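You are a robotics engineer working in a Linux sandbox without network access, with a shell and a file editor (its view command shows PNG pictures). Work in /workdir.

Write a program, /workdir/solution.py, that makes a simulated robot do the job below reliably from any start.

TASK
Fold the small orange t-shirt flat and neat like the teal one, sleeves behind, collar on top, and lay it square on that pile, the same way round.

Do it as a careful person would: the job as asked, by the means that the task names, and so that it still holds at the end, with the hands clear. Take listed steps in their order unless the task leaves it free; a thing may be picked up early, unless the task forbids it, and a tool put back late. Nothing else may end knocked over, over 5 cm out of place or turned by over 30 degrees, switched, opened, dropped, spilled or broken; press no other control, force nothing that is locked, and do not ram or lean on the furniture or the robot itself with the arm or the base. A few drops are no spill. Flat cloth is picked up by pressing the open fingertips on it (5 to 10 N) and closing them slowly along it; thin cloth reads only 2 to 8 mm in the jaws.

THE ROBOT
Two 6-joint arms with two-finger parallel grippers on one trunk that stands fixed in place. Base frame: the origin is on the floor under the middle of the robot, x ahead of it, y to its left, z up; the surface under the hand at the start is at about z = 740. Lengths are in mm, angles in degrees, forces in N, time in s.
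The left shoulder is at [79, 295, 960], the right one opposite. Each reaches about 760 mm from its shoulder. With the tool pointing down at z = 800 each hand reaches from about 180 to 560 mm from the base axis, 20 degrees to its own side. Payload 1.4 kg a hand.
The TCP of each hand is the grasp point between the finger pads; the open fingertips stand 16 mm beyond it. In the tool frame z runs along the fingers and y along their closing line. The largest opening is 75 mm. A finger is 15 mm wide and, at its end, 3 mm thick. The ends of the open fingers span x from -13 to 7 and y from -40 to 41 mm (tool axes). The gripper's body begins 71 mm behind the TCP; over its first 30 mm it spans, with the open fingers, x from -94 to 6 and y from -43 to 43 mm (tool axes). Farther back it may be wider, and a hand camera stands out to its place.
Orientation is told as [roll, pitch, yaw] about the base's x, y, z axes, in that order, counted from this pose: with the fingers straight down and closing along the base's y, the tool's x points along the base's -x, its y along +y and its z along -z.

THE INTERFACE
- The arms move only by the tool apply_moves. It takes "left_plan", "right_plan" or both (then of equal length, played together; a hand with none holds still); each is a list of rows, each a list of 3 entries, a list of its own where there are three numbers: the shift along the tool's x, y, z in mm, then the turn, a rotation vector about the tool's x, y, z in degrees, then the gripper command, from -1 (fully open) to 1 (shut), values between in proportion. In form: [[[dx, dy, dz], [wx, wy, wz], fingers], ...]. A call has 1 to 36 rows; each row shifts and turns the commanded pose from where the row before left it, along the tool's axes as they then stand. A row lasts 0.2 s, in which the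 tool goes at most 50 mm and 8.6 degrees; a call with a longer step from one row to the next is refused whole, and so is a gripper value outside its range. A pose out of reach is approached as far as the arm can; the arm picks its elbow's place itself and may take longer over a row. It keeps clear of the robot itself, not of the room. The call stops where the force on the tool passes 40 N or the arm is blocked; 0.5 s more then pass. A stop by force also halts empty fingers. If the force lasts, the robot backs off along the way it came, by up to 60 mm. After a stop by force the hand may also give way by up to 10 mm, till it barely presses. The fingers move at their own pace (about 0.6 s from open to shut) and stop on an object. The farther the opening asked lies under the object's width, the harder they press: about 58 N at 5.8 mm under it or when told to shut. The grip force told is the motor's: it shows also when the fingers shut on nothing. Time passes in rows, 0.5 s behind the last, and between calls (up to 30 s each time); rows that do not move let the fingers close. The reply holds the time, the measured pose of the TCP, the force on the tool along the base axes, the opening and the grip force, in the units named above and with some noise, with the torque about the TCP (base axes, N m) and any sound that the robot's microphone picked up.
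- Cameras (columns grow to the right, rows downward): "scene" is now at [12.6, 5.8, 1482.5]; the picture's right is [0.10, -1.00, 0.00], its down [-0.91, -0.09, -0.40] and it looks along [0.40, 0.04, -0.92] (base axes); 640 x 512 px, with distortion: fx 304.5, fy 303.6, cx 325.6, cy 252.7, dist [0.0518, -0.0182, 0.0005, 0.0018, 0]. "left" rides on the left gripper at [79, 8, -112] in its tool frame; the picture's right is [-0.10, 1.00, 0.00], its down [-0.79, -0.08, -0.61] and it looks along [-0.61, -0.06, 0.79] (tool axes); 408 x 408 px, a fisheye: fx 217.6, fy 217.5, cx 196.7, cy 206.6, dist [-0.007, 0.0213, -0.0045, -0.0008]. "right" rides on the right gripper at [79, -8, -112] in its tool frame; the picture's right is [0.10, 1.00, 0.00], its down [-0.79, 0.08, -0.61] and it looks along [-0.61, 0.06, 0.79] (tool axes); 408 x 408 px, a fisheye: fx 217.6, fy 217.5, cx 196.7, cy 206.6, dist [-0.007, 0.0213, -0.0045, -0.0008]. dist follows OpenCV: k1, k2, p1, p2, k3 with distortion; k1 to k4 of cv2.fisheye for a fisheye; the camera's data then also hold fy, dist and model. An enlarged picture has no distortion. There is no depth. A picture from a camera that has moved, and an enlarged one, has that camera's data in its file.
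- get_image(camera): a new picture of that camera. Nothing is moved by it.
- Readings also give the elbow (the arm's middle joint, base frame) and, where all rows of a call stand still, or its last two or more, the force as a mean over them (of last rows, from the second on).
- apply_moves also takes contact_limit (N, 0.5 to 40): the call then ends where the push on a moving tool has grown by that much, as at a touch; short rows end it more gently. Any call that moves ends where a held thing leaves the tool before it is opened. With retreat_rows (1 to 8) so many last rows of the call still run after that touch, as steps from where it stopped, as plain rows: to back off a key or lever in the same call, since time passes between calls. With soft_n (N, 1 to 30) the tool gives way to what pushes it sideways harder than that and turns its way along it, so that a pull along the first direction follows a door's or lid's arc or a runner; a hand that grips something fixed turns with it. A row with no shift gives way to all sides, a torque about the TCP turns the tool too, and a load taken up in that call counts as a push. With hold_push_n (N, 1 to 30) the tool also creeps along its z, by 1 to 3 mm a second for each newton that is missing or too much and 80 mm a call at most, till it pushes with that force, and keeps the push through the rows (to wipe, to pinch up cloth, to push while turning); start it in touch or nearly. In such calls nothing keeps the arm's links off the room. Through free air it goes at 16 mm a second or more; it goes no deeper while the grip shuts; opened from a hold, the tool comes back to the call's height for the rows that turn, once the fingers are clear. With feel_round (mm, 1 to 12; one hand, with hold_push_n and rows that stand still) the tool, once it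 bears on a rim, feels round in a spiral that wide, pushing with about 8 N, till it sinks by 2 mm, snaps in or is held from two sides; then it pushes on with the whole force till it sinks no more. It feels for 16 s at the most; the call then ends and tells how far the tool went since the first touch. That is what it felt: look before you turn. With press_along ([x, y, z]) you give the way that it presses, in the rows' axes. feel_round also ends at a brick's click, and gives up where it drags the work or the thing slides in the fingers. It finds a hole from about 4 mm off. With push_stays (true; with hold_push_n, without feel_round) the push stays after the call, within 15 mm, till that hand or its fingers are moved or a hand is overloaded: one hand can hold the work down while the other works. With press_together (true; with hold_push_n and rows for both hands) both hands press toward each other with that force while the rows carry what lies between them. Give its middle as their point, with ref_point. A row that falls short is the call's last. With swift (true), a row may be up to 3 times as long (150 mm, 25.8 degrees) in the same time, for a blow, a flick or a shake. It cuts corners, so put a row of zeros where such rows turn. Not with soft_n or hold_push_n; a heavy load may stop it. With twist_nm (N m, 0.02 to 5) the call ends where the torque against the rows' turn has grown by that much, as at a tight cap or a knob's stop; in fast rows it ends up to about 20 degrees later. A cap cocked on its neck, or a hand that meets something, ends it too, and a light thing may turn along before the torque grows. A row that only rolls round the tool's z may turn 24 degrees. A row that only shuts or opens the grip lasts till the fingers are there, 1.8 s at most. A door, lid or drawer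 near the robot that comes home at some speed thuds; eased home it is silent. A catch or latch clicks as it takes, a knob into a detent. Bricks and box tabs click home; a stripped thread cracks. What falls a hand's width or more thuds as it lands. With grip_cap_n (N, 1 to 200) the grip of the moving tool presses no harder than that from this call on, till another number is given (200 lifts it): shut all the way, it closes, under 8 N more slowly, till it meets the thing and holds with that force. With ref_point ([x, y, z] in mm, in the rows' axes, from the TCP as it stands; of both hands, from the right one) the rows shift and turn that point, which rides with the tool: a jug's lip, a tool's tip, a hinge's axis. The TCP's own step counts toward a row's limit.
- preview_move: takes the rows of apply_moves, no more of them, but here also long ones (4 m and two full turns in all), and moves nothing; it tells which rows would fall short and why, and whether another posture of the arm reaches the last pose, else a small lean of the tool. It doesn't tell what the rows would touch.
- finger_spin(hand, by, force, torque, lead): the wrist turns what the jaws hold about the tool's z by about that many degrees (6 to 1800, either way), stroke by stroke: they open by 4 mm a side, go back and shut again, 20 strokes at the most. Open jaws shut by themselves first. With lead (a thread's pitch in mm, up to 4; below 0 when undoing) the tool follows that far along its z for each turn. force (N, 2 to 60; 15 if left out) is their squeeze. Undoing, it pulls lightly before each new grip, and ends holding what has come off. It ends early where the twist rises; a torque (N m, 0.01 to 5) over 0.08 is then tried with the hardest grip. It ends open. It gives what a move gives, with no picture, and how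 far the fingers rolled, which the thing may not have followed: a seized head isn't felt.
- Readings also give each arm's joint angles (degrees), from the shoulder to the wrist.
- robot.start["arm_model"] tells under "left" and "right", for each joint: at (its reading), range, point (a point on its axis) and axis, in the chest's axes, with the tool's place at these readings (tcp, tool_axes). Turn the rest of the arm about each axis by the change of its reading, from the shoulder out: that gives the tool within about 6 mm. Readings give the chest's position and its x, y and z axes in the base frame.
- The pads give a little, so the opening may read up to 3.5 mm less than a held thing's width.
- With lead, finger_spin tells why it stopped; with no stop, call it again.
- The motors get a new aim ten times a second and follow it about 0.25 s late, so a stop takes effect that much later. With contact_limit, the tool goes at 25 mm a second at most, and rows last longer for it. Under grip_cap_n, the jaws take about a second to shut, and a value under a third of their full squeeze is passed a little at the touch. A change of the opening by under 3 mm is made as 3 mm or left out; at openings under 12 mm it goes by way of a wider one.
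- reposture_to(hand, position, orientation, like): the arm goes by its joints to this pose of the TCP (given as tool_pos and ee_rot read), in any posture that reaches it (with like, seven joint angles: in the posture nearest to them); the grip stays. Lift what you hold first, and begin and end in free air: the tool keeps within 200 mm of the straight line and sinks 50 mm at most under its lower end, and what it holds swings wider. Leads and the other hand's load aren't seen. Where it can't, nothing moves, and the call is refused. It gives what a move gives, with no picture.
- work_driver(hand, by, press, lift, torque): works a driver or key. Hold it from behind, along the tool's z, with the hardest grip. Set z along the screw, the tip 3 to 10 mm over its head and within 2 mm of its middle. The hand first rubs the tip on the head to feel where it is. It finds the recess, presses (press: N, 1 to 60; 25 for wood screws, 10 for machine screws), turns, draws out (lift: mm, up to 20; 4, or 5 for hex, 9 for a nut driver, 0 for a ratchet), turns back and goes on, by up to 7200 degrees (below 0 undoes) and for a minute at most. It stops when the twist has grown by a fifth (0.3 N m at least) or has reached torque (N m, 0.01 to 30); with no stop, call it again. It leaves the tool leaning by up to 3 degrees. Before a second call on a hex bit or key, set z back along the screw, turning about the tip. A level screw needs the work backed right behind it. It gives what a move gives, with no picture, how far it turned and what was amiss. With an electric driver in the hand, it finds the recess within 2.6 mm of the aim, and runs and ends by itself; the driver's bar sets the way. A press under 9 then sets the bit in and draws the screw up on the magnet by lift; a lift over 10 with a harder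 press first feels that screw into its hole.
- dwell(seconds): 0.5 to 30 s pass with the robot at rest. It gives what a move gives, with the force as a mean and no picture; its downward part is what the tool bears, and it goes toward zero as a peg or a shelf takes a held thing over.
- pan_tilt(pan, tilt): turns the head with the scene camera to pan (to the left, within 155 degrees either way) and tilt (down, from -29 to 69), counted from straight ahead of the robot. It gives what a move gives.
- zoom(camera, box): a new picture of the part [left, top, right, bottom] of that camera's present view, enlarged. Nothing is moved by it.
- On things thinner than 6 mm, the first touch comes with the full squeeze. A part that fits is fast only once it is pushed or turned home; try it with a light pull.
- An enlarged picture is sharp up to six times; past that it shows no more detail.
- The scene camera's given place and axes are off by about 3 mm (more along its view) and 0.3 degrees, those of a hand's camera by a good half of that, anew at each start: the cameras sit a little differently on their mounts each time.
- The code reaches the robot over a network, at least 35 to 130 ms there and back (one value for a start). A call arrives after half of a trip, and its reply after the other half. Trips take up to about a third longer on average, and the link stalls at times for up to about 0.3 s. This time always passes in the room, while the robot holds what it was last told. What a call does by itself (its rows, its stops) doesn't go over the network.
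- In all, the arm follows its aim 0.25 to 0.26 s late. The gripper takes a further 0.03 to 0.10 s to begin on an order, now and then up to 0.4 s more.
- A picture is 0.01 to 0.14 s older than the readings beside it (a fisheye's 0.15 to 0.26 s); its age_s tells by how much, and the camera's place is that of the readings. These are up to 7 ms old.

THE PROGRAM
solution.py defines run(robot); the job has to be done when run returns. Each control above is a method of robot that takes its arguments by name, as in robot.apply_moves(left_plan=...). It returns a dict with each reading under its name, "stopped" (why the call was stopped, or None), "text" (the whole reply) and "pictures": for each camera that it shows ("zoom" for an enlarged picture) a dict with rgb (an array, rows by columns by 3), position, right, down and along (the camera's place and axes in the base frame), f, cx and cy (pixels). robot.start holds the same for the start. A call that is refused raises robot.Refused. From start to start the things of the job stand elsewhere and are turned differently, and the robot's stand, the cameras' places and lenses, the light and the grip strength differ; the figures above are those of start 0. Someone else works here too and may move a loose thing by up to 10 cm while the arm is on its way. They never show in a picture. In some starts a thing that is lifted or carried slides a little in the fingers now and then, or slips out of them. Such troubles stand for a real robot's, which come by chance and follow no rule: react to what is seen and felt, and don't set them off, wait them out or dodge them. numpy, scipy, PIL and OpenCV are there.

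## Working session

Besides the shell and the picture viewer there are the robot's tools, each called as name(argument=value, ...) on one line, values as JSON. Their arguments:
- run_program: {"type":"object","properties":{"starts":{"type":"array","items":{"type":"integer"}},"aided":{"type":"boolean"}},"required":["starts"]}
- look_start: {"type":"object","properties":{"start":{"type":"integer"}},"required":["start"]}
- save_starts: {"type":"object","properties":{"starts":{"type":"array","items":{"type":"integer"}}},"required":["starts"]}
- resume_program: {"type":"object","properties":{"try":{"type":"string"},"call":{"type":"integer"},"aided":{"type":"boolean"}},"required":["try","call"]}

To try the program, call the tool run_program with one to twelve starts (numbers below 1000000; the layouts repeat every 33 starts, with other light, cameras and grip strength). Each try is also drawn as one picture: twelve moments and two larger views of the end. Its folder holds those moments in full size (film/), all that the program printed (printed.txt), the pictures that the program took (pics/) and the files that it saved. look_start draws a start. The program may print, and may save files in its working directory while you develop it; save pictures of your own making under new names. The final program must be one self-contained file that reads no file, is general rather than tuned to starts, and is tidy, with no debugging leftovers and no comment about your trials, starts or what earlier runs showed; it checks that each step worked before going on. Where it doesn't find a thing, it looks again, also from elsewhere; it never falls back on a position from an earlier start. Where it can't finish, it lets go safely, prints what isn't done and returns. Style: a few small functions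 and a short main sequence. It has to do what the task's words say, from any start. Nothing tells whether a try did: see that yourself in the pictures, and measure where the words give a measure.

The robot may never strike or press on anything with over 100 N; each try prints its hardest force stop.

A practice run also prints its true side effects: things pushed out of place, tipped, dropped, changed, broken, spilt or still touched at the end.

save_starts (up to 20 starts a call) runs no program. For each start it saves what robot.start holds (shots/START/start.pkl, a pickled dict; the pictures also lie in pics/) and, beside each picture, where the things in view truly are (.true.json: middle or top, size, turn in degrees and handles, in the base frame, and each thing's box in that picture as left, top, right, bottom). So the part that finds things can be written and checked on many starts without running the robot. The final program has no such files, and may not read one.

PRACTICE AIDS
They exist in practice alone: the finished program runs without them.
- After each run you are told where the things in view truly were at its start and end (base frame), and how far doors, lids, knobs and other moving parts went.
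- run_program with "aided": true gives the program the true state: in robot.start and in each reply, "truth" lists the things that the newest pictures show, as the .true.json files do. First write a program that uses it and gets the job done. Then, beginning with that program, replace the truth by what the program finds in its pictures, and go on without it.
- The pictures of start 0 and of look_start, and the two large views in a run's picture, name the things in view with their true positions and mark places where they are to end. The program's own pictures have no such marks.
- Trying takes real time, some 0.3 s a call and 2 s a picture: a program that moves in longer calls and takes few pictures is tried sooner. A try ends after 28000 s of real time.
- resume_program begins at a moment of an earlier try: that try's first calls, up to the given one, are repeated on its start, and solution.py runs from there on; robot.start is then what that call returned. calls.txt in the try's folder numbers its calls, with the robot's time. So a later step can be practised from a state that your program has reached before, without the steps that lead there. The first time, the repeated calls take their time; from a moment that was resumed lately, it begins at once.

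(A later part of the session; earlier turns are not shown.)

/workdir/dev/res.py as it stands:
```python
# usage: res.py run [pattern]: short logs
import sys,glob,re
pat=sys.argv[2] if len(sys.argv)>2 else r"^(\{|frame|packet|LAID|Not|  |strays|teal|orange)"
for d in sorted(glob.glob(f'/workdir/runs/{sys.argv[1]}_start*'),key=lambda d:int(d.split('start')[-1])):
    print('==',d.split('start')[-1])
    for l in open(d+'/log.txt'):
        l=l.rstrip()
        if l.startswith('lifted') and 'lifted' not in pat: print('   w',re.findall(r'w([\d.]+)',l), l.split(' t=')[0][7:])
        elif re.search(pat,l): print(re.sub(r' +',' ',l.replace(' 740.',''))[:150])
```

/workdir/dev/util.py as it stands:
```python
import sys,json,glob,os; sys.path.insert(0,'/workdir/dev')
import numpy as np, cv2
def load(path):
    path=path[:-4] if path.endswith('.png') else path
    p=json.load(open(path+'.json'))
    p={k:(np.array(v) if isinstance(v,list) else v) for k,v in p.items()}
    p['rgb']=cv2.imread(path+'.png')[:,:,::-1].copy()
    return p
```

```bash
cd /workdir; for s in 57 58; do echo "== $s"; grep -v "stopped\|!!" runs/043_start$s/log.txt | cut -c1-230 | head -48; done
```

```text
== 57
{'two': {'h': 105}}
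frame [717.  -7.] -173.2 gap 1.6 v+ [164. 164.] v- [-164. -165.] ext [   0. -257.] [449. 257.]
slide t=15/74 | l [371  56 741] e[ 3 -1 13] F[-1  1  5] w0.0 | r [ 582 -126  747] e[ 4  2 17] F[ 1 -1  4] w0.0
slid t=20/135 | l [606 165 745] e[ 6  0 17] F[ 3 -2  6] w0.0 | r [393 -22 743] e[18  5 13] F[3 0 5] w0.0
frame [ 513. -173.] 94.2 gap 3.4 v+ [165. 163.] v- [-163. -163.] ext [   4. -256.] [447. 254.]
pressed {'left': [-6.0, -7.0], 'right': [0.0, 1.0]} t=36/181 | l [268 141 741] e[ 3 -2 13] F[-2  1 12] w33.0 | r [ 374 -168  743] e[ 4  3 15] F[-2  2  9] w33.0
pressed {'left': [-4.0, 1.0]} t=40/264 | l [264 134 741] e[ 4 -2 13] F[-3  0 13] w33.0 | r [ 374 -168  743] e[ 4  3 15] F[-2  1  9] w33.0
pressed {'left': [0.0, 1.0]} t=44/317 | l [259 135 741] e[ 4 -2 13] F[-2  0 13] w33.0 | r [ 374 -168  743] e[ 4  3 15] F[-1  1  9] w33.0
lifted [-4.3 -1.8] t=47/397 | l [255 139 755] e[ 0  2 -3] F[ 1 -1 -2] w2.0 | r [ 370 -171  754] e[ 0  0 -4] F[ 1  1 -1] w3.5
over t=50/437 | l [504 153 758] e[-2  0  4] F[-3  2  0] w2.0 | r [ 446 -163  758] e[-1 -1  4] F[-1 -1  1] w3.5
frame [ 494. -175.] 94.7 gap 3.6 v+ [80. 84.] v- [-165. -161.] ext [  -1. -255.] [445.  83.]
slide t=68/511 | l [440 161 742] e[ 4  0 14] F[0 1 4] w0.0 | r [ 462 -105  745] e[ 3  3 14] F[1 0 4] w0.0
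slid t=71/581 | l [306 160 742] e[ 33 -12  14] F[ 4 -1 12] w0.0 | r [ 304 -100  744] e[24 13 13] F[ 3  0 10] w0.0
frame [ 332. -177.] 90.6 gap 2.9 v+ [83. 82.] v- [-167. -161.] ext [  -2. -254.] [447.  83.]
pressed {'left': [10.0, 3.0], 'right': [4.0, 1.0]} t=88/633 | l [552 153 742] e[ 6  1 20] F[-2  0  5] w33.0 | r [ 476 -158  744] e[ 5  3 19] F[-1  0  7] w33.0
pressed {'left': [1.0, 4.0], 'right': [-4.0, -1.0]} t=93/690 | l [561 154 742] e[ 6 -2 20] F[-2  1  5] w33.0 | r [ 478 -157  744] e[ 4  2 19] F[-2  0  6] w33.0
pressed {'left': [0.0, 3.0], 'right': [-2.0, 1.0]} t=98/739 | l [561 156 742] e[ 5 -4 20] F[-4  1  5] w33.0 | r [ 476 -158  744] e[ 5  2 18] F[-2  0  6] w33.0
lifted [-1.5  0.2] t=102/780 | l [550 159 747] e[ -6  -1 -11] F[ 0 -1 -1] w3.1 | r [ 469 -163  749] e[-2 -2 -9] F[ 2  1 -2] w3.5
over t=105/807 | l [321 152 764] e[ 6 -2  6] F[ 0 -1  1] w3.1 | r [ 410 -160  754] e[ 3 -1  0] F[1 0 0] w3.5
frame [350. 264.] -90.9 gap 3.7 v+ [77. 84.] v- [-79. -83.] ext [ -2. -86.] [440.  87.]
slide t=127/913 | l [430  49 744] e[ 3 -2 13] F[0 1 4] w0.0 | r [518 -49 744] e[ 3  2 15] F[-1  0  5] w0.0
slid t=129/930 | l [430  49 744] e[0 0 0] F[-1  2  5] w0.0 | r [519 -49 744] e[0 0 0] F[-1  0  5] w0.0
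frame [348. 264.] -90.6 gap 4.0 v+ [79. 82.] v- [-78. -83.] ext [ -2. -87.] [440.  88.]
slide t=146/973 | l [426  51 744] e[ 2 -2 13] F[-1  0  5] w0.0 | r [515 -51 744] e[ 2  2 16] F[-3 -2  6] w0.0
slid t=148/986 | l [426  51 744] e[0 0 0] F[ 1 -1  4] w0.0 | r [514 -49 744] e[0 0 0] F[0 0 6] w0.0
frame [ 344. -174.] 89.5 gap 4.2 v+ [86. 83.] v- [-91. -79.] ext [ -1. -90.] [440.  86.]
slide t=163/1035 | l [353 203 746] e[ 6 -3 10] F[1 0 1] w0.0 | r [ 349 -118  746] e[ 4  6 11] F[0 0 2] w0.0
slid t=168/1105 | l [605  -5 749] e[ 8 -3 13] F[ 3 -1  2] w0.0 | r [270  10 745] e[4 2 9] F[0 0 0] w0.0
frame [226. -73.] 48.8 gap 7.8 v+ [84. 82.] v- [-75. -90.] ext [ -9. -86.] [418.  88.]
pressed {'left': [-5.0, 1.0], 'right': [-12.0, -4.0]} t=186/1166 | l [451 284 748] e[12 -2 16] F[-1  1  3] w33.0 | r [559 202 842] e[ 31  11 104] F[-4 -5 15] w33.0
pressed {'left': [-1.0, 1.0], 'right': [-3.0, -1.0]} t=189/1202 | l [446 284 748] e[12 -3 16] F[-1  0  4] w33.0 | r [550 200 843] e[ 34  12 105] F[-4 -5 14] w33.0
pressed {'right': [0.0, -0.0]} t=192/1220 | l [446 284 748] e[13 -3 16] F[-1  0  4] w33.0 | r [547 199 844] e[ 34  12 106] F[-5 -7 15] w33.0
blind t=192/1220 | l [446 284 748] e[13 -3 16] F[-1  0  4] w33.0 | r [547 199 844] e[ 34  12 106] F[-5 -7 15] w33.0
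lifted [-1.5  0.2] t=196/1252 | l [435 284 759] e[ 1 -3  1] F[ 0 -1 -2] w2.0 | r [543 199 843] e[30 12 85] F[5 2 6] w0.0
frame [227. -75.] 50.7 gap 6.0 v+ [82. 83.] v- [-79. -86.] ext [ -4. -85.] [429.  86.]
slide t=212/1287 | l [474 219 752] e[ 7 -1 14] F[0 0 1] w0.0 | r [262 -31 749] e[ 4  5 11] F[0 0 2] w0.0
slid t=216/1312 | l [606  -4 750] e[ 6 -4 12] F[ 4 -2  2] w0.0 | r [270   9 745] e[4 2 7] F[1 2 1] w0.0
frame [215. -54.] 42.3 gap 6.9 v+ [77. 88.] v- [-82. -84.] ext [ -5. -92.] [422.  86.]
slide t=232/1347 | l [504 199 752] e[ 8 -2 14] F[0 0 0] w0.0 | r [256 -14 745] e[ 4  6 11] F[0 0 2] w0.0
slid t=235/1376 | l [605  -5 749] e[ 8 -4 12] F[ 3 -1  2] w0.0 | r [270   9 744] e[ 4  0 10] F[ 0 -1  2] w0.0
frame [216. -50.] 41.8 gap 7.6 v+ [77. 87.] v- [-81. -84.] ext [ -4. -92.] [419.  86.]
slide t=250/1419 | l [506 201 753] e[ 7 -2 15] F[0 0 1] w0.0 | r [255 -10 749] e[ 1  7 11] F[0 0 0] w0.0
slid t=253/1477 | l [605  -4 749] e[ 6 -3 11] F[-1  0  2] w0.0 | r [268  11 746] e[0 6 8] F[0 0 0] w0.0
frame [218. -51.] 42.0 gap 7.6 v+ [78. 88.] v- [-84. -83.] ext [ -6. -92.] [418.  86.]
pressed {'left': [-6.0, 2.0], 'right': [-11.0, -5.0]} t=270/1513 | l [487 271 749] e[12 -4 17] F[-1  0  3] w33.0 | r [579 183 820] e[27 12 82] F[-6 -4 12] w33.0
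pressed {'left': [1.0, 0.0], 'right': [-1.0, -2.0]} t=274/1531 | l [480 272 748] e[10 -4 16] F[-2  0  4] w33.0 | r [569 180 822] e[28 14 84] F[-4 -3 11] w33.0
blind t=274/1531 | l [480 272 748] e[10 -4 16] F[-2  0  4] w33.0 | r [569 180 822] e[28 14 84] F[-4 -3 11] w33.0
lifted [-1.5  0.2] t=278/1554 | l [468 272 757] e[-1 -4 -1] F[ 1  0 -1] w2.6 | r [566 180 822] e[25 14 64] F[5 4 5] w0.0
== 58
{'half': [86, 84]}
frame [747. -87.] 172.0 gap 1.1 v+ [166. 166.] v- [-166. -166.] ext [  -3. -259.] [451. 259.]
slide t=15/76 | l [415  49 740] e[ 3 -3 14] F[0 1 5] w0.0 | r [ 601 -157  748] e[ 5  1 17] F[1 1 5] w0.0
slid t=18/120 | l [594 173 742] e[  7 -13  17] F[ 1 -3  6] w0.0 | r [405 -36 744] e[15  3 13] F[3 1 6] w0.0
frame [ 521. -179.] 92.3 gap 1.6 v+ [167. 165.] v- [-165. -164.] ext [   1. -259.] [449. 257.]
pressed {'left': [-2.0, 10.0], 'right': [-3.0, 13.0]} t=33/156 | l [283 142 743] e[ 1 -2 14] F[-2  1 14] w33.0 | r [ 381 -173  742] e[ 3  2 15] F[-3  0  9] w32.8
pressed {'left': [-1.0, 4.0], 'right': [-1.0, 4.0]} t=37/220 | l [281 150 743] e[ 1 -4 13] F[-2 -1 14] w33.0 | r [ 379 -161  742] e[ 4  1 15] F[-2  0  8] w32.8
pressed {'left': [-2.0, 2.0], 'right': [-3.0, 0.0]} t=40/264 | l [280 155 743] e[ 2 -3 13] F[-2 -1 14] w33.0 | r [ 380 -157  743] e[ 6  1 15] F[-3 -1  8] w32.9
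lifted [-3.6 15. ] t=44/353 | l [278 158 755] e[-1  0 -3] F[ 0  0 -2] w1.8 | r [ 374 -159  753] e[ 0 -2 -5] F[ 0 -1 -1] w3.2
over t=47/398 | l [528 163 759] e[-2 -1  5] F[-3  2  1] w1.8 | r [ 460 -154  758] e[0 0 4] F[-2  0  1] w3.2
frame [ 503. -170.] 92.0 gap 4.0 v+ [76. 80.] v- [-160. -160.] ext [   0. -255.] [448.  84.]
slide t=69/538 | l [464 167 744] e[ 3 -2 14] F[-2  1  6] w0.0 | r [473 -97 743] e[ 3  4 14] F[0 0 3] w0.0
slid t=72/580 | l [308 159 742] e[ 41 -18  13] F[ 4 -1 12] w0.0 | r [ 303 -101  744] e[22 12 15] F[ 4  1 10] w0.0
frame [ 330. -179.] 91.5 gap 4.0 v+ [76. 80.] v- [-162. -160.] ext [  -0. -254.] [449.  84.]
pressed {'left': [-5.0, -6.0], 'right': [0.0, -4.0]} t=88/653 | l [546 157 744] e[ 3 -2 20] F[-2  1  6] w33.0 | r [ 468 -161  742] e[ 5  2 18] F[-1  0  6] w32.9
pressed {'left': [1.0, -4.0], 'right': [-3.0, -4.0]} t=92/693 | l [542 153 744] e[ 3  0 19] F[-1  1  4] w33.0 | r [ 468 -163  743] e[ 5  4 16] F[-1  0  5] w32.9
pressed {'left': [-4.0, 2.0], 'right': [1.0, 1.0]} t=96/731 | l [545 148 744] e[ 5 -1 20] F[-2  0  5] w33.0 | r [ 465 -168  743] e[ 5  4 18] F[-2  0  6] w32.9
lifted [-3.9 11.5] t=100/766 | l [535 152 746] e[ -5   3 -12] F[ 0 -1 -1] w2.0 | r [ 457 -173  749] e[-3 -1 -9] F[ 2  2 -1] w3.9
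over t=103/790 | l [312 139 761] e[ 4 -3  3] F[2 0 1] w2.0 | r [ 416 -171  752] e[ 0 -2 -2] F[1 0 0] w3.9
frame [298. 252.] -85.2 gap 8.3 v+ [84. 77.] v- [-61. -75.] ext [-10. -81.] [445.  84.]
slide t=121/843 | l [424  53 741] e[ 2 -2 14] F[-2  1  6] w0.0 | r [494 -56 744] e[ 1  1 16] F[-2 -1  5] w0.0
slid t=122/845 | l [424  53 741] e[0 0 0] F[-2  0  6] w0.0 | r [494 -54 744] e[0 0 0] F[ 1 -1  5] w0.0
frame [298. 252.] -85.2 gap 8.3 v+ [84. 77.] v- [-61. -75.] ext [-10. -81.] [445.  84.]
slide t=139/864 | l [410  41 741] e[ 0  0 14] F[-2  1  8] w0.0 | r [469 -67 744] e[0 0 7] F[ 0 -1  4] w0.0
slid t=141/869 | l [410  41 741] e[0 0 0] F[-1  1 10] w0.0 | r [469 -67 744] e[0 0 0] F[-1  0  4] w0.0
frame [299. 252.] -85.3 gap 8.3 v+ [84. 77.] v- [-61. -75.] ext [-10. -81.] [444.  84.]
slide t=157/893 | l [428  48 741] e[ 3 -3 14] F[0 0 4] w0.0 | r [499 -57 745] e[ 2  2 15] F[-2 -1  5] w0.0
slid t=159/895 | l [428  49 741] e[0 0 0] F[-1  0  5] w0.0 | r [498 -55 745] e[0 0 0] F[2 0 7] w0.0
frame [298. 252.] -85.2 gap 8.3 v+ [84. 77.] v- [-61. -75.] ext [-10. -81.] [445.  84.]
pressed {'left': [-1.0, 1.0], 'right': [-2.0, -4.0]} t=174/916 | l [ 404 -157  760] e[0 0 0] F[-3  2  1] w33.0 | r [ 264 -163  811] e[0 0 0] F[0 0 0] w33.0
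pressed {'right': [-2.0, -3.0]} t=178/942 | l [ 404 -156  760] e[ 0  1 -1] F[-1  1  1] w33.0 | r [ 264 -163  810] e[0 0 0] F[1 0 0] w33.0
pressed {'right': [-2.0, -3.0]} t=182/968 | l [ 404 -156  759] e[ 0  1 -1] F[0 1 2] w33.0 | r [ 264 -163  810] e[0 0 0] F[0 0 1] w33.0
blind t=182/968 | l [ 404 -156  759] e[ 0  1 -1] F[0 1 2] w33.0 | r [ 264 -163  810] e[0 0 0] F[0 0 1] w33.0
lifted [-3.9 11.5] t=185/992 | l [ 404 -157  759] e[0 0 0] F[1 0 3] w0.0 | r [ 264 -164  809] e[0 0 0] F[-1 -1  0] w0.0
frame [298. 252.] -85.2 gap 8.2 v+ [84. 77.] v- [-61. -75.] ext [-10. -81.] [445.  84.]
slide t=201/1029 | l [425  52 741] e[ 2 -2 15] F[-2  0  4] w0.1 | r [496 -56 744] e[ 2  2 16] F[-1 -1  5] w0.1
slid t=203/1031 | l [425  52 741] e[0 0 0] F[-1  1  5] w0.1 | r [496 -55 744] e[0 0 0] F[0 0 5] w0.1
frame [298. 253.] -85.2 gap 8.3 v+ [84. 77.] v- [-61. -75.] ext [-10. -81.] [445.  84.]
slide t=220/1054 | l [427  50 741] e[ 2 -3 14] F[-1  1  6] w0.1 | r [499 -55 745] e[ 3  3 16] F[-1 -1  4] w0.1
slid t=221/1056 | l [427  51 741] e[0 0 0] F[-1  1  6] w0.1 | r [498 -54 745] e[0 0 0] F[ 0 -1  6] w0.1
frame [298. 253.] -85.2 gap 8.3 v+ [84. 77.] v- [-61. -75.] ext [-10. -81.] [445.  84.]
slide t=238/1079 | l [427  51 742] e[ 2 -2 14] F[-1  1  4] w0.1 | r [497 -55 745] e[ 2  2 16] F[0 0 5] w0.1
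slid t=239/1081 | l [427  51 742] e[0 0 0] F[-3  1  5] w0.1 | r [496 -54 745] e[0 0 0] F[ 2 -1  6] w0.1
frame [298. 252.] -85.2 gap 8.2 v+ [84. 77.] v- [-61. -75.] ext [-10. -81.] [445.  84.]
pressed {'left': [-2.0, 2.0], 'right': [-4.0, -5.0]} t=255/1108 | l [ 400 -154  760] e[0 0 0] F[1 1 0] w33.0 | r [ 270 -158  811] e[0 0 0] F[ 0 -1  1] w33.2
pressed {'right': [-4.0, -5.0]} t=259/1165 | l [ 400 -154  759] e[0 0 0] F[0 1 0] w33.0 | r [ 269 -158  810] e[0 0 0] F[1 0 0] w33.2
pressed {'right': [-4.0, -5.0]} t=263/1194 | l [ 400 -154  759] e[0 0 0] F[0 0 1] w33.0 | r [ 269 -158  810] e[0 0 0] F[0 0 1] w33.2
blind t=263/1194 | l [ 400 -154  759] e[0 0 0] F[0 0 1] w33.0 | r [ 269 -158  810] e[0 0 0] F[0 0 1] w33.2
```

```bash
cd /workdir; for s in 33 35 38 39 44 47 49 51 54 65; do echo "== $s"; grep -E "^(frame|slid)" runs/043_start$s/log.txt | cut -c1-200 | tail -5; done; cat dev/tops.py | head -40
```

```text
== 33
frame [ 328. -181.] 90.9 gap 5.3 v+ [76. 77.] v- [-162. -155.] ext [  -2. -249.] [449.  80.]
frame [ 350. -187.] 92.0 gap 3.2 v+ [86. 82.] v- [-86. -81.] ext [  0. -87.] [445.  85.]
slide t=112/813 | l [339 192 744] e[ 3 -1 11] F[0 1 7] w0.0 | r [ 350 -135  743] e[ 3  3 11] F[0 0 6] w0.0
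slid t=116/864 | l [609  -4 748] e[14 -1 15] F[ 3 -1  3] w0.0 | r [268   8 744] e[ 1 -6 13] F[-1 -3  6] w0.0
frame [228.  -3.] 1.4 gap 3.9 v+ [85. 82.] v- [-87. -81.] ext [  2. -88.] [443.  85.]
== 35
frame [ 330. -177.] 90.0 gap 3.3 v+ [83. 82.] v- [-166. -161.] ext [  -1. -253.] [448.  83.]
frame [ 336. -182.] 86.0 gap 3.7 v+ [88. 86.] v- [-88. -86.] ext [  1. -89.] [443.  88.]
slide t=113/859 | l [366 195 744] e[ 3 -2 11] F[-1  0  7] w0.0 | r [ 343 -130  742] e[ 3  2 12] F[-1  0  7] w0.0
slid t=117/919 | l [610  -5 752] e[16 -2 19] F[ 4 -2  4] w0.0 | r [270  10 744] e[ 7 -2 13] F[ 1 -2  7] w0.0
frame [223.  -1.] 1.0 gap 4.0 v+ [91. 84.] v- [-88. -85.] ext [  3. -88.] [443.  90.]
== 38
frame [ 325. -173.] 90.2 gap 3.9 v+ [83. 82.] v- [-165. -159.] ext [  -3. -251.] [448.  83.]
frame [ 341. -176.] 89.6 gap 3.0 v+ [89. 86.] v- [-89. -83.] ext [  0. -90.] [445.  88.]
slide t=120/847 | l [347 205 743] e[ 4  0 11] F[-1  2  8] w0.0 | r [ 343 -121  740] e[ 3  4 10] F[-1  0  6] w0.0
slid t=124/916 | l [610  -5 752] e[0 0 0] F[ 3 -2  4] w0.0 | r [278  14 744] e[0 0 0] F[ 4 -1  8] w0.0
frame [224.  15.] -2.5 gap 3.1 v+ [85. 84.] v- [-85. -84.] ext [  3. -86.] [444.  85.]
== 39
frame [ 325. -107.] 90.2 gap 5.3 v+ [75. 77.] v- [-160. -159.] ext [   0. -250.] [448.  82.]
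frame [ 343. -109.] 90.6 gap 3.4 v+ [89. 82.] v- [-87. -83.] ext [  0. -88.] [446.  88.]
slide t=115/831 | l [344 273 743] e[ 4  2 10] F[0 0 7] w0.0 | r [343 -57 742] e[ 0  2 12] F[-1  1  6] w0.0
slid t=119/895 | l [610  -4 757] e[16  1 25] F[ 4 -1  5] w0.0 | r [275  11 744] e[16  2 14] F[2 1 7] w0.0
frame [225.   7.] 1.1 gap 3.7 v+ [87. 81.] v- [-85. -81.] ext [  1. -87.] [447.  86.]
== 44
frame [ 328. -179.] 90.9 gap 4.3 v+ [84. 77.] v- [-166. -157.] ext [  -5. -249.] [450.  84.]
frame [ 348. -183.] 91.2 gap 3.5 v+ [93. 82.] v- [-89. -83.] ext [  0. -89.] [444.  91.]
slide t=119/845 | l [344 198 743] e[ 4  1 11] F[0 1 8] w0.0 | r [ 348 -130  743] e[ 1  3 12] F[-1 -1  6] w0.0
slid t=124/907 | l [610  -4 750] e[20  1 18] F[4 0 2] w0.0 | r [269   9 744] e[ 6 -1 12] F[ 0 -3  6] w0.0
frame [226.   3.] 1.6 gap 3.7 v+ [90. 83.] v- [-91. -83.] ext [  1. -91.] [445.  89.]
== 47
frame [ 333. -177.] 90.8 gap 2.8 v+ [83. 83.] v- [-166. -161.] ext [  -3. -254.] [449.  84.]
frame [ 341. -176.] 89.2 gap 3.3 v+ [86. 83.] v- [-86. -82.] ext [  1. -86.] [446.  86.]
slide t=112/787 | l [348 203 744] e[ 2  0 11] F[-1  1  8] w0.4 | r [ 343 -123  743] e[ 1  3 11] F[-1  0  6] w0.0
slid t=117/830 | l [610  -6 755] e[22 -2 23] F[ 5 -2  3] w0.2 | r [268   9 745] e[ 4 -4 14] F[ 0 -2  6] w0.0
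frame [225.  -0.] 0.5 gap 3.6 v+ [85. 82.] v- [-87. -81.] ext [  4. -88.] [447.  85.]
== 49
frame [ 330. -128.] 90.4 gap 3.0 v+ [84. 83.] v- [-166. -161.] ext [  -4. -253.] [449.  85.]
frame [ 338. -135.] 88.2 gap 2.7 v+ [85. 85.] v- [-85. -84.] ext [  0. -85.] [445.  86.]
slide t=117/814 | l [353 245 745] e[ 3  0 11] F[-1  0  7] w0.0 | r [342 -82 740] e[ 2  4 11] F[0 2 6] w0.0
slid t=122/865 | l [610  -4 753] e[19  2 19] F[ 4 -1  5] w0.0 | r [273   8 743] e[12 -4 15] F[ 1 -2 11] w0.0
frame [223.  -1.] 0.5 gap 3.3 v+ [85. 82.] v- [-84. -81.] ext [  1. -84.] [447.  85.]
== 51
frame [ 325. -135.] 90.6 gap 4.8 v+ [82. 77.] v- [-164. -156.] ext [  -2. -250.] [447.  82.]
frame [ 337. -139.] 90.3 gap 3.1 v+ [88. 80.] v- [-86. -84.] ext [  1. -86.] [444.  88.]
slide t=112/775 | l [338 241 744] e[ 3  0 11] F[-1  1  9] w0.0 | r [338 -87 742] e[ 1  2 11] F[ 0 -1  6] w0.0
slid t=116/820 | l [609  -4 749] e[17  1 16] F[ 4 -1  4] w0.0 | r [270   9 743] e[ 7 -2 12] F[ 2 -1  6] w0.0
frame [221.   2.] 0.5 gap 3.1 v+ [87. 82.] v- [-86. -81.] ext [  2. -87.] [446.  87.]
== 54
frame [ 342. -160.] 90.1 gap 4.2 v+ [81. 81.] v- [-162. -161.] ext [  -2. -244.] [448.  81.]
frame [ 357. -161.] 89.2 gap 3.9 v+ [90. 87.] v- [-89. -85.] ext [  2. -89.] [445.  90.]
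slide t=139/957 | l [366 219 743] e[ 4  0 11] F[-1  0  8] w0.0 | r [ 359 -107  742] e[ 2  4 11] F[0 1 6] w0.0
slid t=144/1004 | l [610  -5 755] e[19 -2 23] F[-2  2  5] w0.0 | r [274  11 744] e[15  1 13] F[ 3 -1  7] w0.0
frame [226.   4.] -0.1 gap 3.8 v+ [87. 84.] v- [-92. -82.] ext [  1. -93.] [446.  87.]
== 65
frame [ 349. -180.] 91.3 gap 3.8 v+ [92. 80.] v- [-167. -164.] ext [  -4. -238.] [448. 103.]
frame [ 362. -187.] 89.5 gap 3.9 v+ [93. 84.] v- [-86. -90.] ext [ -1. -90.] [447. 103.]
slide t=200/1402 | l [368 192 741] e[ 3 -1 11] F[0 1 6] w0.0 | r [ 363 -134  740] e[ 1  3 12] F[0 0 6] w0.0
slid t=205/1482 | l [610  -7 762] e[25 -6 33] F[ 4 -2  4] w0.0 | r [271  11 745] e[10  0 18] F[ 2  0 10] w0.0
frame [229.   5.] 1.1 gap 3.8 v+ [93. 84.] v- [-86. -89.] ext [  1. -90.] [445. 101.]
# usage: tops.py out run starts first last [size]: top views of the zoom pictures
from util import *
from core import *
out,run=sys.argv[1],sys.argv[2]
starts=sys.argv[3].split(','); sel=sys.argv[4]; size=int(sys.argv[5]) if len(sys.argv)>5 else 300
rows=[]
for s in starts:
    fs=sorted(glob.glob(f'/workdir/runs/{run}_start{s}/pics/*_zoom.png'))
    fs=eval('fs['+sel+']')
    row=[]
    for f in fs:
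        p=load(f)
        d=p['along']; d=d+p['right']*(p['rgb'].shape[1]/2-p['cx'])/p['f']+p['down']*(p['rgb'].shape[0]/2-p['cy'])/p['f']; c=p['position']+d*(745-p['position'][2])/d[2]
        o=outline(p,'orange',c,330,5,2.0)
        half=250
        if o is not None:
            c=(o.max(0)+o.min(0))/2; half=max(np.ptp(o,axis=0).max()/2+20,150)
        im=top_view(p,c,half,8,2*half/size)[::-1,::-1,::-1][:size,:size].clip(0,255).astype(np.uint8).copy()
        cv2.putText(im,s+' '+os.path.basename(f)[:3],(3,14),0,0.45,(255,255,255),1,cv2.LINE_AA)
        row.append(im)
    rows.append(row)
cols=int(sys.argv[6]) if len(sys.argv)>6 else None
if cols:
    t=sum(rows,[]); rows=[t[i:i+cols] for i in range(0,len(t),cols)]
n=max(map(len,rows))
cv2.imwrite(f'/workdir/dev/{out}.png',np.vstack([np.hstack(r+[np.zeros((size,size,3),np.uint8)]*(n-len(r))) for r in rows]))
```

```bash
cd /workdir; python3 dev/res.py 043 "^(\{|packet|LAID|Not|teal|orange|push|  stopped)" 2>/dev/null | cut -c1-150 | grep -v "would meet the other" | head -150
```

```text
== 33
{}
   w ['2.9', '2.6'] [-3.2  6.3]
   w ['2.6', '3.9'] [-0.9  2.7]
   w ['2.6', '3.1'] [-0.9  2.7]
teal [ 450. -385. ] 23.9 [220. 191.] goal [ 455. -245.] 4
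push 90.0 134 -50 56 -18 z [-0.01 0.03 -1. ] [-0.07 0.16 -0.98] [-0.02 0.17 -0.98]
pushed t=166/1200 | r [ 416 -355 745] e[-3 -3 -5] F[ 2 -2 -2] w74.9
teal [ 460. -249. ] 5.4 [221. 186.] goal [ 455. -245.] 4
packet [336. -2.] 4.5 [223. 184.]
   w ['2.1', '4.2'] [-0.9  2.7]
LAID [4. 2.] 1.0 [223. 190.] [-109. -92.] [114. 96.]
orange [ 464. -247. ] 6.4 [223. 190.] goal [ 453. -382.] 25
push 180 45 0 0 0 z [ 0.37 0.04 -0.93] [ 0.21 0.02 -0.98] [ 0.17 0.02 -0.98]
pushed t=216/1521 | r [ 543 -237 757] e[6 2 5] F[2 1 0] w74.9
orange [ 424. -248. ] 5.1 [221. 189.] goal [ 453. -382.] 25
push -90.0 137 -4 -16 17 z [ 0.02 -0.17 -0.98] [ 0.02 -0.17 -0.98] [ 0.06 -0.16 -0.98]
pushed t=236/1608 | r [ 399 -284 751] e[1 9 2] F[1 1 1] w74.9
orange [ 459. -391. ] 25.2 [221. 192.] goal [ 453. -382.] 25
== 35
{'two': {'h': 105}}
   w ['1.8', '3.6'] [-5.9 -0.2]
   w ['3.6', '3.6'] [-0.4 -4.6]
   w ['2.9', '2.6'] [-0.4 -4.6]
teal [ 428. -471. ] 31.0 [217. 190.] goal [ 455. -245.] 11
push 90.0 202 -121 59 -20 z [ 0.09 -0.15 -0.98] [-0. 0. -1.] [-0.03 0.17 -0.98]
pushed t=172/1235 | r [ 429 -356 745] e[-2 -4 -6] F[ 2 -1 -1] w74.9
teal [ 461. -254. ] 11.0 [218. 185.] goal [ 455. -245.] 11
packet [325. -12.] -0.7 [232. 184.]
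   w ['5.5', '4.4'] [-0.4 -4.6]
LAID [-5. -2.] -0.6 [221. 208.] [-115. -103.] [106. 106.]
orange [ 457. -257. ] 10.5 [221. 208.] goal [ 425. -475.] 30
push 180 106 0 0 0 z [ 0.34 0.06 -0.94] [ 0.17 0.03 -0.98] [-0.1 -0.02 -0.99]
pushed t=224/1586 | r [ 488 -250 755] e[18 4 5] F[5 1 4] w74.9
orange [ 357. -266. ] 8.0 [220. 208.] goal [ 425. -475.] 30
push -90.0 220 -5 -14 22 z [ 0.02 -0.17 -0.98] [ 0.02 -0.17 -0.98] [ 0.09 -0.15 -0.98]
pushed t=248/1694 | r [ 351 -371 752] e[-5 15 3] F[-1 2 3] w74.9
orange [ 437. -469. ] 38.3 [218. 210.] goal [ 425. -475.] 30
== 38
{'half': [86, 84]}
   w ['2.0', '3.5'] [-2.1 -8.3]
   w ['3.0', '2.0'] [ 0.1 -9. ]
 stopped: None ["right hand out of reach, approached as far as the arm can: row 1 (row 1: the arm would meet the robot's body; short by 4.0 mm and 0.0
   w ['3.2', '2.8'] [ 0.1 -9. ]
 stopped: None ["right hand out of reach, approached as far as the arm can: row 3 (row 3: the arm would meet the robot's body; short by 6.0 mm and 0.0
teal [ 412. -564. ] 18.8 [217. 190.] goal [ 455. -245.] -1
push 90.0 308 -109 44 -20 z [ 0.1 -0.29 -0.95] [ 0.04 -0.13 -0.99] [ 0. 0.17 -0.98]
pushed t=184/1300 | r [ 437 -369 765] e[ 10 -24 14] F[ 1 -5 8] w75.0
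teal [ 482. -283. ] 0.2 [217. 183.] goal [ 455. -245.] -1
push 180 27 0 0 0 z [ 0.44 0. -0.9 ] [ 0.24 0. -0.97] [ 0.28 0. -0.96]
pushed t=200/1321 | r [ 573 -287 758] e[ 2 -4 6] F[-1 0 0] w75.0
teal [ 444. -280. ] -1.6 [218. 183.] goal [ 455. -245.] -1
push 90.0 35 -12 30 0 z [ 0. 0.17 -0.98] [ 0. 0.17 -0.98] [ 0. 0.17 -0.98]
pushed t=215/1344 | r [ 419 -351 748] e[-6 -7 -2] F[-2 0 0] w75.0
teal [ 462. -217. ] -7.7 [218. 182.] goal [ 455. -245.] -1
push -90.0 28 -4 -5 3 z [-0.02 -0.17 -0.98] [-0.02 -0.17 -0.98] [-0.01 -0.17 -0.98]
pushed t=231/1366 | r [ 456 -143 751] e[ 0 3 -1] F[1 1 0] w75.0
teal [ 461. -255. ] 1.1 [217. 183.] goal [ 455. -245.] -1
packet [299. -1.] -2.8 [233. 196.]
   w ['6.0', '4.5'] [ 0.1 -9. ]
LAID [-15. 3.] -3.5 [250. 208.] [-138. -98.] [111. 111.]
orange [ 445. -253. ] -2.3 [250. 208.] goal [ 397. -565.] 15
push 180 84 0 0 0 z [ 0.34 -0.01 -0.94] [ 0.17 -0.01 -0.98] [ 0. -0. -1.]
pushed t=286/1687 | r [ 504 -258 761] e[ 9 -3 10] F[-3 -1 1] w75.0
orange [ 364. -245. ] -4.7 [246. 208.] goal [ 397. -565.] 15
push -90.0 322 4 -11 20 z [-0.01 -0.17 -0.98] [-0.01 -0.17 -0.98] [ 0.05 -0.17 -0.98]
pushed t=313/1822 | r [ 356 -457 755] e[-1 4 5] F[-2 2 2] w75.0
orange [ 394. -569. ] 20.6 [244. 204.] goal [ 397. -565.] 15
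== 39
{'half': [86, 84], 'two': {'h': 105}}
   w ['2.8', '3.7'] [ 0.4 -9.9]
   w ['2.2', '3.4'] [  2.1 -10.1]
   w ['3.1', '3.1'] [  2.1 -10.1]
teal [ 439. -287. ] -27.9 [219. 180.] goal [ 455. -245.] -13
push 90.0 45 4 -26 5 z [ 0.08 0.15 -0.98] [ 0.08 0.15 -0.98] [ 0.07 0.16 -0.98]
pushed t=165/1197 | r [ 443 -350 754] e[ 2 -5 4] F[-2 0 2] w75.0
teal [ 454. -258. ] -26.0 [219. 180.] goal [ 455. -245.] -13
packet [336. 1.] -2.2 [223. 185.]
   w ['3.1', '5.0'] [  2.1 -10.1]
LAID [3. 8.] -4.4 [226. 195.] [-109. -86.] [119. 114.]
orange [ 460. -252. ] -30.4 [226. 195.] goal [ 445. -282.] -32
push -90.0 33 3 1 -2 z [-0.05 -0.09 -0.99] [-0.09 -0.15 -0.98] [-0.09 -0.15 -0.98]
pushed t=214/1548 | r [ 503 -185 750] e[ 0 8 -1] F[3 2 1] w75.0
orange [ 445. -299. ] -18.0 [228. 199.] goal [ 445. -282.] -32
== 44
{}
   w ['1.9', '3.4'] [-0.8  3.6]
   w ['1.9', '1.5'] [0.6 2.4]
   w ['1.9', '3.4'] [0.6 2.4]
teal [ 334. -451. ] 18.7 [220. 191.] goal [ 455. -245.] -1
push 90.0 186 -111 60 -20 z [-0.06 0.16 -0.98] [-0.06 0.16 -0.98] [ 0. 0.17 -0.98]
pushed t=179/1247 | r [ 351 -357 747] e[-3 -4 -2] F[ 0 0 -1] w74.9
teal [ 410. -255. ] -0.9 [220. 184.] goal [ 455. -245.] -1
push 0 45 0 0 0 z [-0.17 0. -0.98] [-0.17 0. -0.98] [-0.17 0. -0.98]
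pushed t=194/1267 | r [ 324 -254 757] e[-13 1 8] F[-3 0 2] w74.9
teal [ 472. -261. ] -4.0 [220. 184.] goal [ 455. -245.] -1
packet [329. -1.] 1.6 [233. 198.]
   w ['0.0', '5.3'] [0.6 2.4]
teal [ 472. -261. ] -4.0 [220. 184.] goal [ 455. -245.] -1
packet [338. -3.] 0.3 [231. 201.]
   w ['2.3', '5.3'] [0.6 2.4]
LAID [ 5. -9.] 5.2 [234. 215.] [-112. -117.] [121. 95.]
orange [ 477. -271. ] 1.2 [234. 215.] goal [ 342. -458.] 24
push 180 172 0 0 0 z [ 0.44 0.01 -0.9 ] [ 0.28 0.01 -0.96] [-0.17 -0. -0.98]
pushed t=280/1782 | r [ 448 -272 759] e[18 -1 9] F[4 0 4] w74.9
orange [ 321. -281. ] 4.5 [228. 215.] goal [ 342. -458.] 24
push -90.0 177 -27 -1 19 z [ 0.01 -0.17 -0.98] [ 0.01 -0.17 -0.98] [ 0.07 -0.16 -0.98]
pushed t=302/1885 | r [ 289 -343 753] e[-1 10 5] F[-2 2 4] w74.9
orange [ 359. -459. ] 32.2 [225. 213.] goal [ 342. -458.] 24
== 47
{'two': {'h': 105}}
   w ['1.9', '3.8'] [-2.3 -3.3]
   w ['3.1', '3.6'] [-2.5 -1.1]
   w ['2.8', '2.8'] [-2.5 -1.1]
teal [ 437. -492. ] -22.9 [222. 185.] goal [ 455. -245.] -8
push 180 48 0 0 0 z [ 0.4 -0.17 -0.9 ] [ 0.25 -0.11 -0.96] [ 0.19 -0.08 -0.98]
pushed t=164/1164 | r [ 513 -522 761] e[11 -3 9] F[ 3 -2 2] w75.0
teal [ 395. -470. ] -23.0 [221. 186.] goal [ 455. -245.] -8
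push 90.0 233 2 -11 15 z [ 0.07 0.16 -0.98] [ 0.07 0.16 -0.98] [ 0.02 0.17 -0.98]
pushed t=186/1196 | r [ 449 -350 750] e[-3 -4 0] F[-1 1 0] w75.0
teal [ 460. -258. ] -11.5 [220. 183.] goal [ 455. -245.] -8
packet [330. -1.] 6.5 [231. 182.]
   w ['4.4', '4.3'] [-2.5 -1.1]
LAID [1. 2.] -0.9 [227. 187.] [-112. -91.] [115. 97.]
orange [ 462. -257. ] -12.4 [227. 187.] goal [ 439. -490.] -24
push -90.0 229 61 -17 -11 z [-0.04 -0.17 -0.98] [-0.04 -0.17 -0.98] [-0.07 -0.16 -0.98]
pushed t=249/1649 | r [ 477 -386 758] e[3 8 7] F[-2 1 0] w75.0
orange [ 412. -492. ] -22.1 [229. 185.] goal [ 439. -490.] -24
== 49
{'half': [86, 84]}
   w ['1.7', '3.6'] [-8.6 -7.9]
   w ['1.9', '3.6'] [ -5.1 -10.6]
   w ['3.0', '2.3'] [ -5.1 -10.6]
teal [ 427. -292. ] 10.4 [220. 185.] goal [ 455. -245.] -5
push 90.0 43 -26 60 -6 z [-0.03 0.17 -0.98] [-0.03 0.17 -0.98] [-0.01 0.17 -0.98]
pushed t=168/1184 | r [ 395 -357 744] e[-1 -6 -5] F[ 1 -1 0] w75.0
teal [ 438. -266. ] 6.3 [219. 184.] goal [ 455. -245.] -5
packet [330. -12.] 1.2 [220. 211.]
   w ['1.9', '5.5'] [ -5.1 -10.6]
LAID [ 2. -18.] 4.7 [219. 201.] [-114. -120.] [109. 80.]
orange [ 442. -284. ] 10.9 [219. 201.] goal [ 432. -310.] 15
== 51
{'half': [86, 84], 'two': {'h': 105}}
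   w ['2.9', '1.4'] [ 0.5 -4.6]
   w ['3.1', '3.6'] [ 0.1 -6. ]
   w ['3.6', '3.4'] [ 0.1 -6. ]
teal [ 353. -297. ] -11.3 [221. 184.] goal [ 455. -245.] -5
push 90.0 66 -39 40 6 z [ 0.03 0.17 -0.98] [ 0.03 0.17 -0.98] [ 0.02 0.17 -0.98]
pushed t=169/1179 | r [ 352 -337 753] e[-1 -4 4] F[-2 -1 0] w74.6
teal [ 373. -246. ] -6.4 [221. 183.] goal [ 455. -245.] -5
```

```bash
cd /workdir/dev; python3 tops.py t 043 33,35,38,39,44,47,49,51,54,65 "-1:" 380 5; ls ../runs/043_start33 ../runs/043_start33/film
```

```text
../runs/043_start33:
calls.txt
film
film.png
log.txt
pics
printed.txt
solution.py

../runs/043_start33/film:
00_0s.png
01_11s.png
02_36s.png
03_55s.png
04_81s.png
05_104s.png
06_128s.png
07_154s.png
08_177s.png
09_206s.png
10_239s.png
11_242s.png
```

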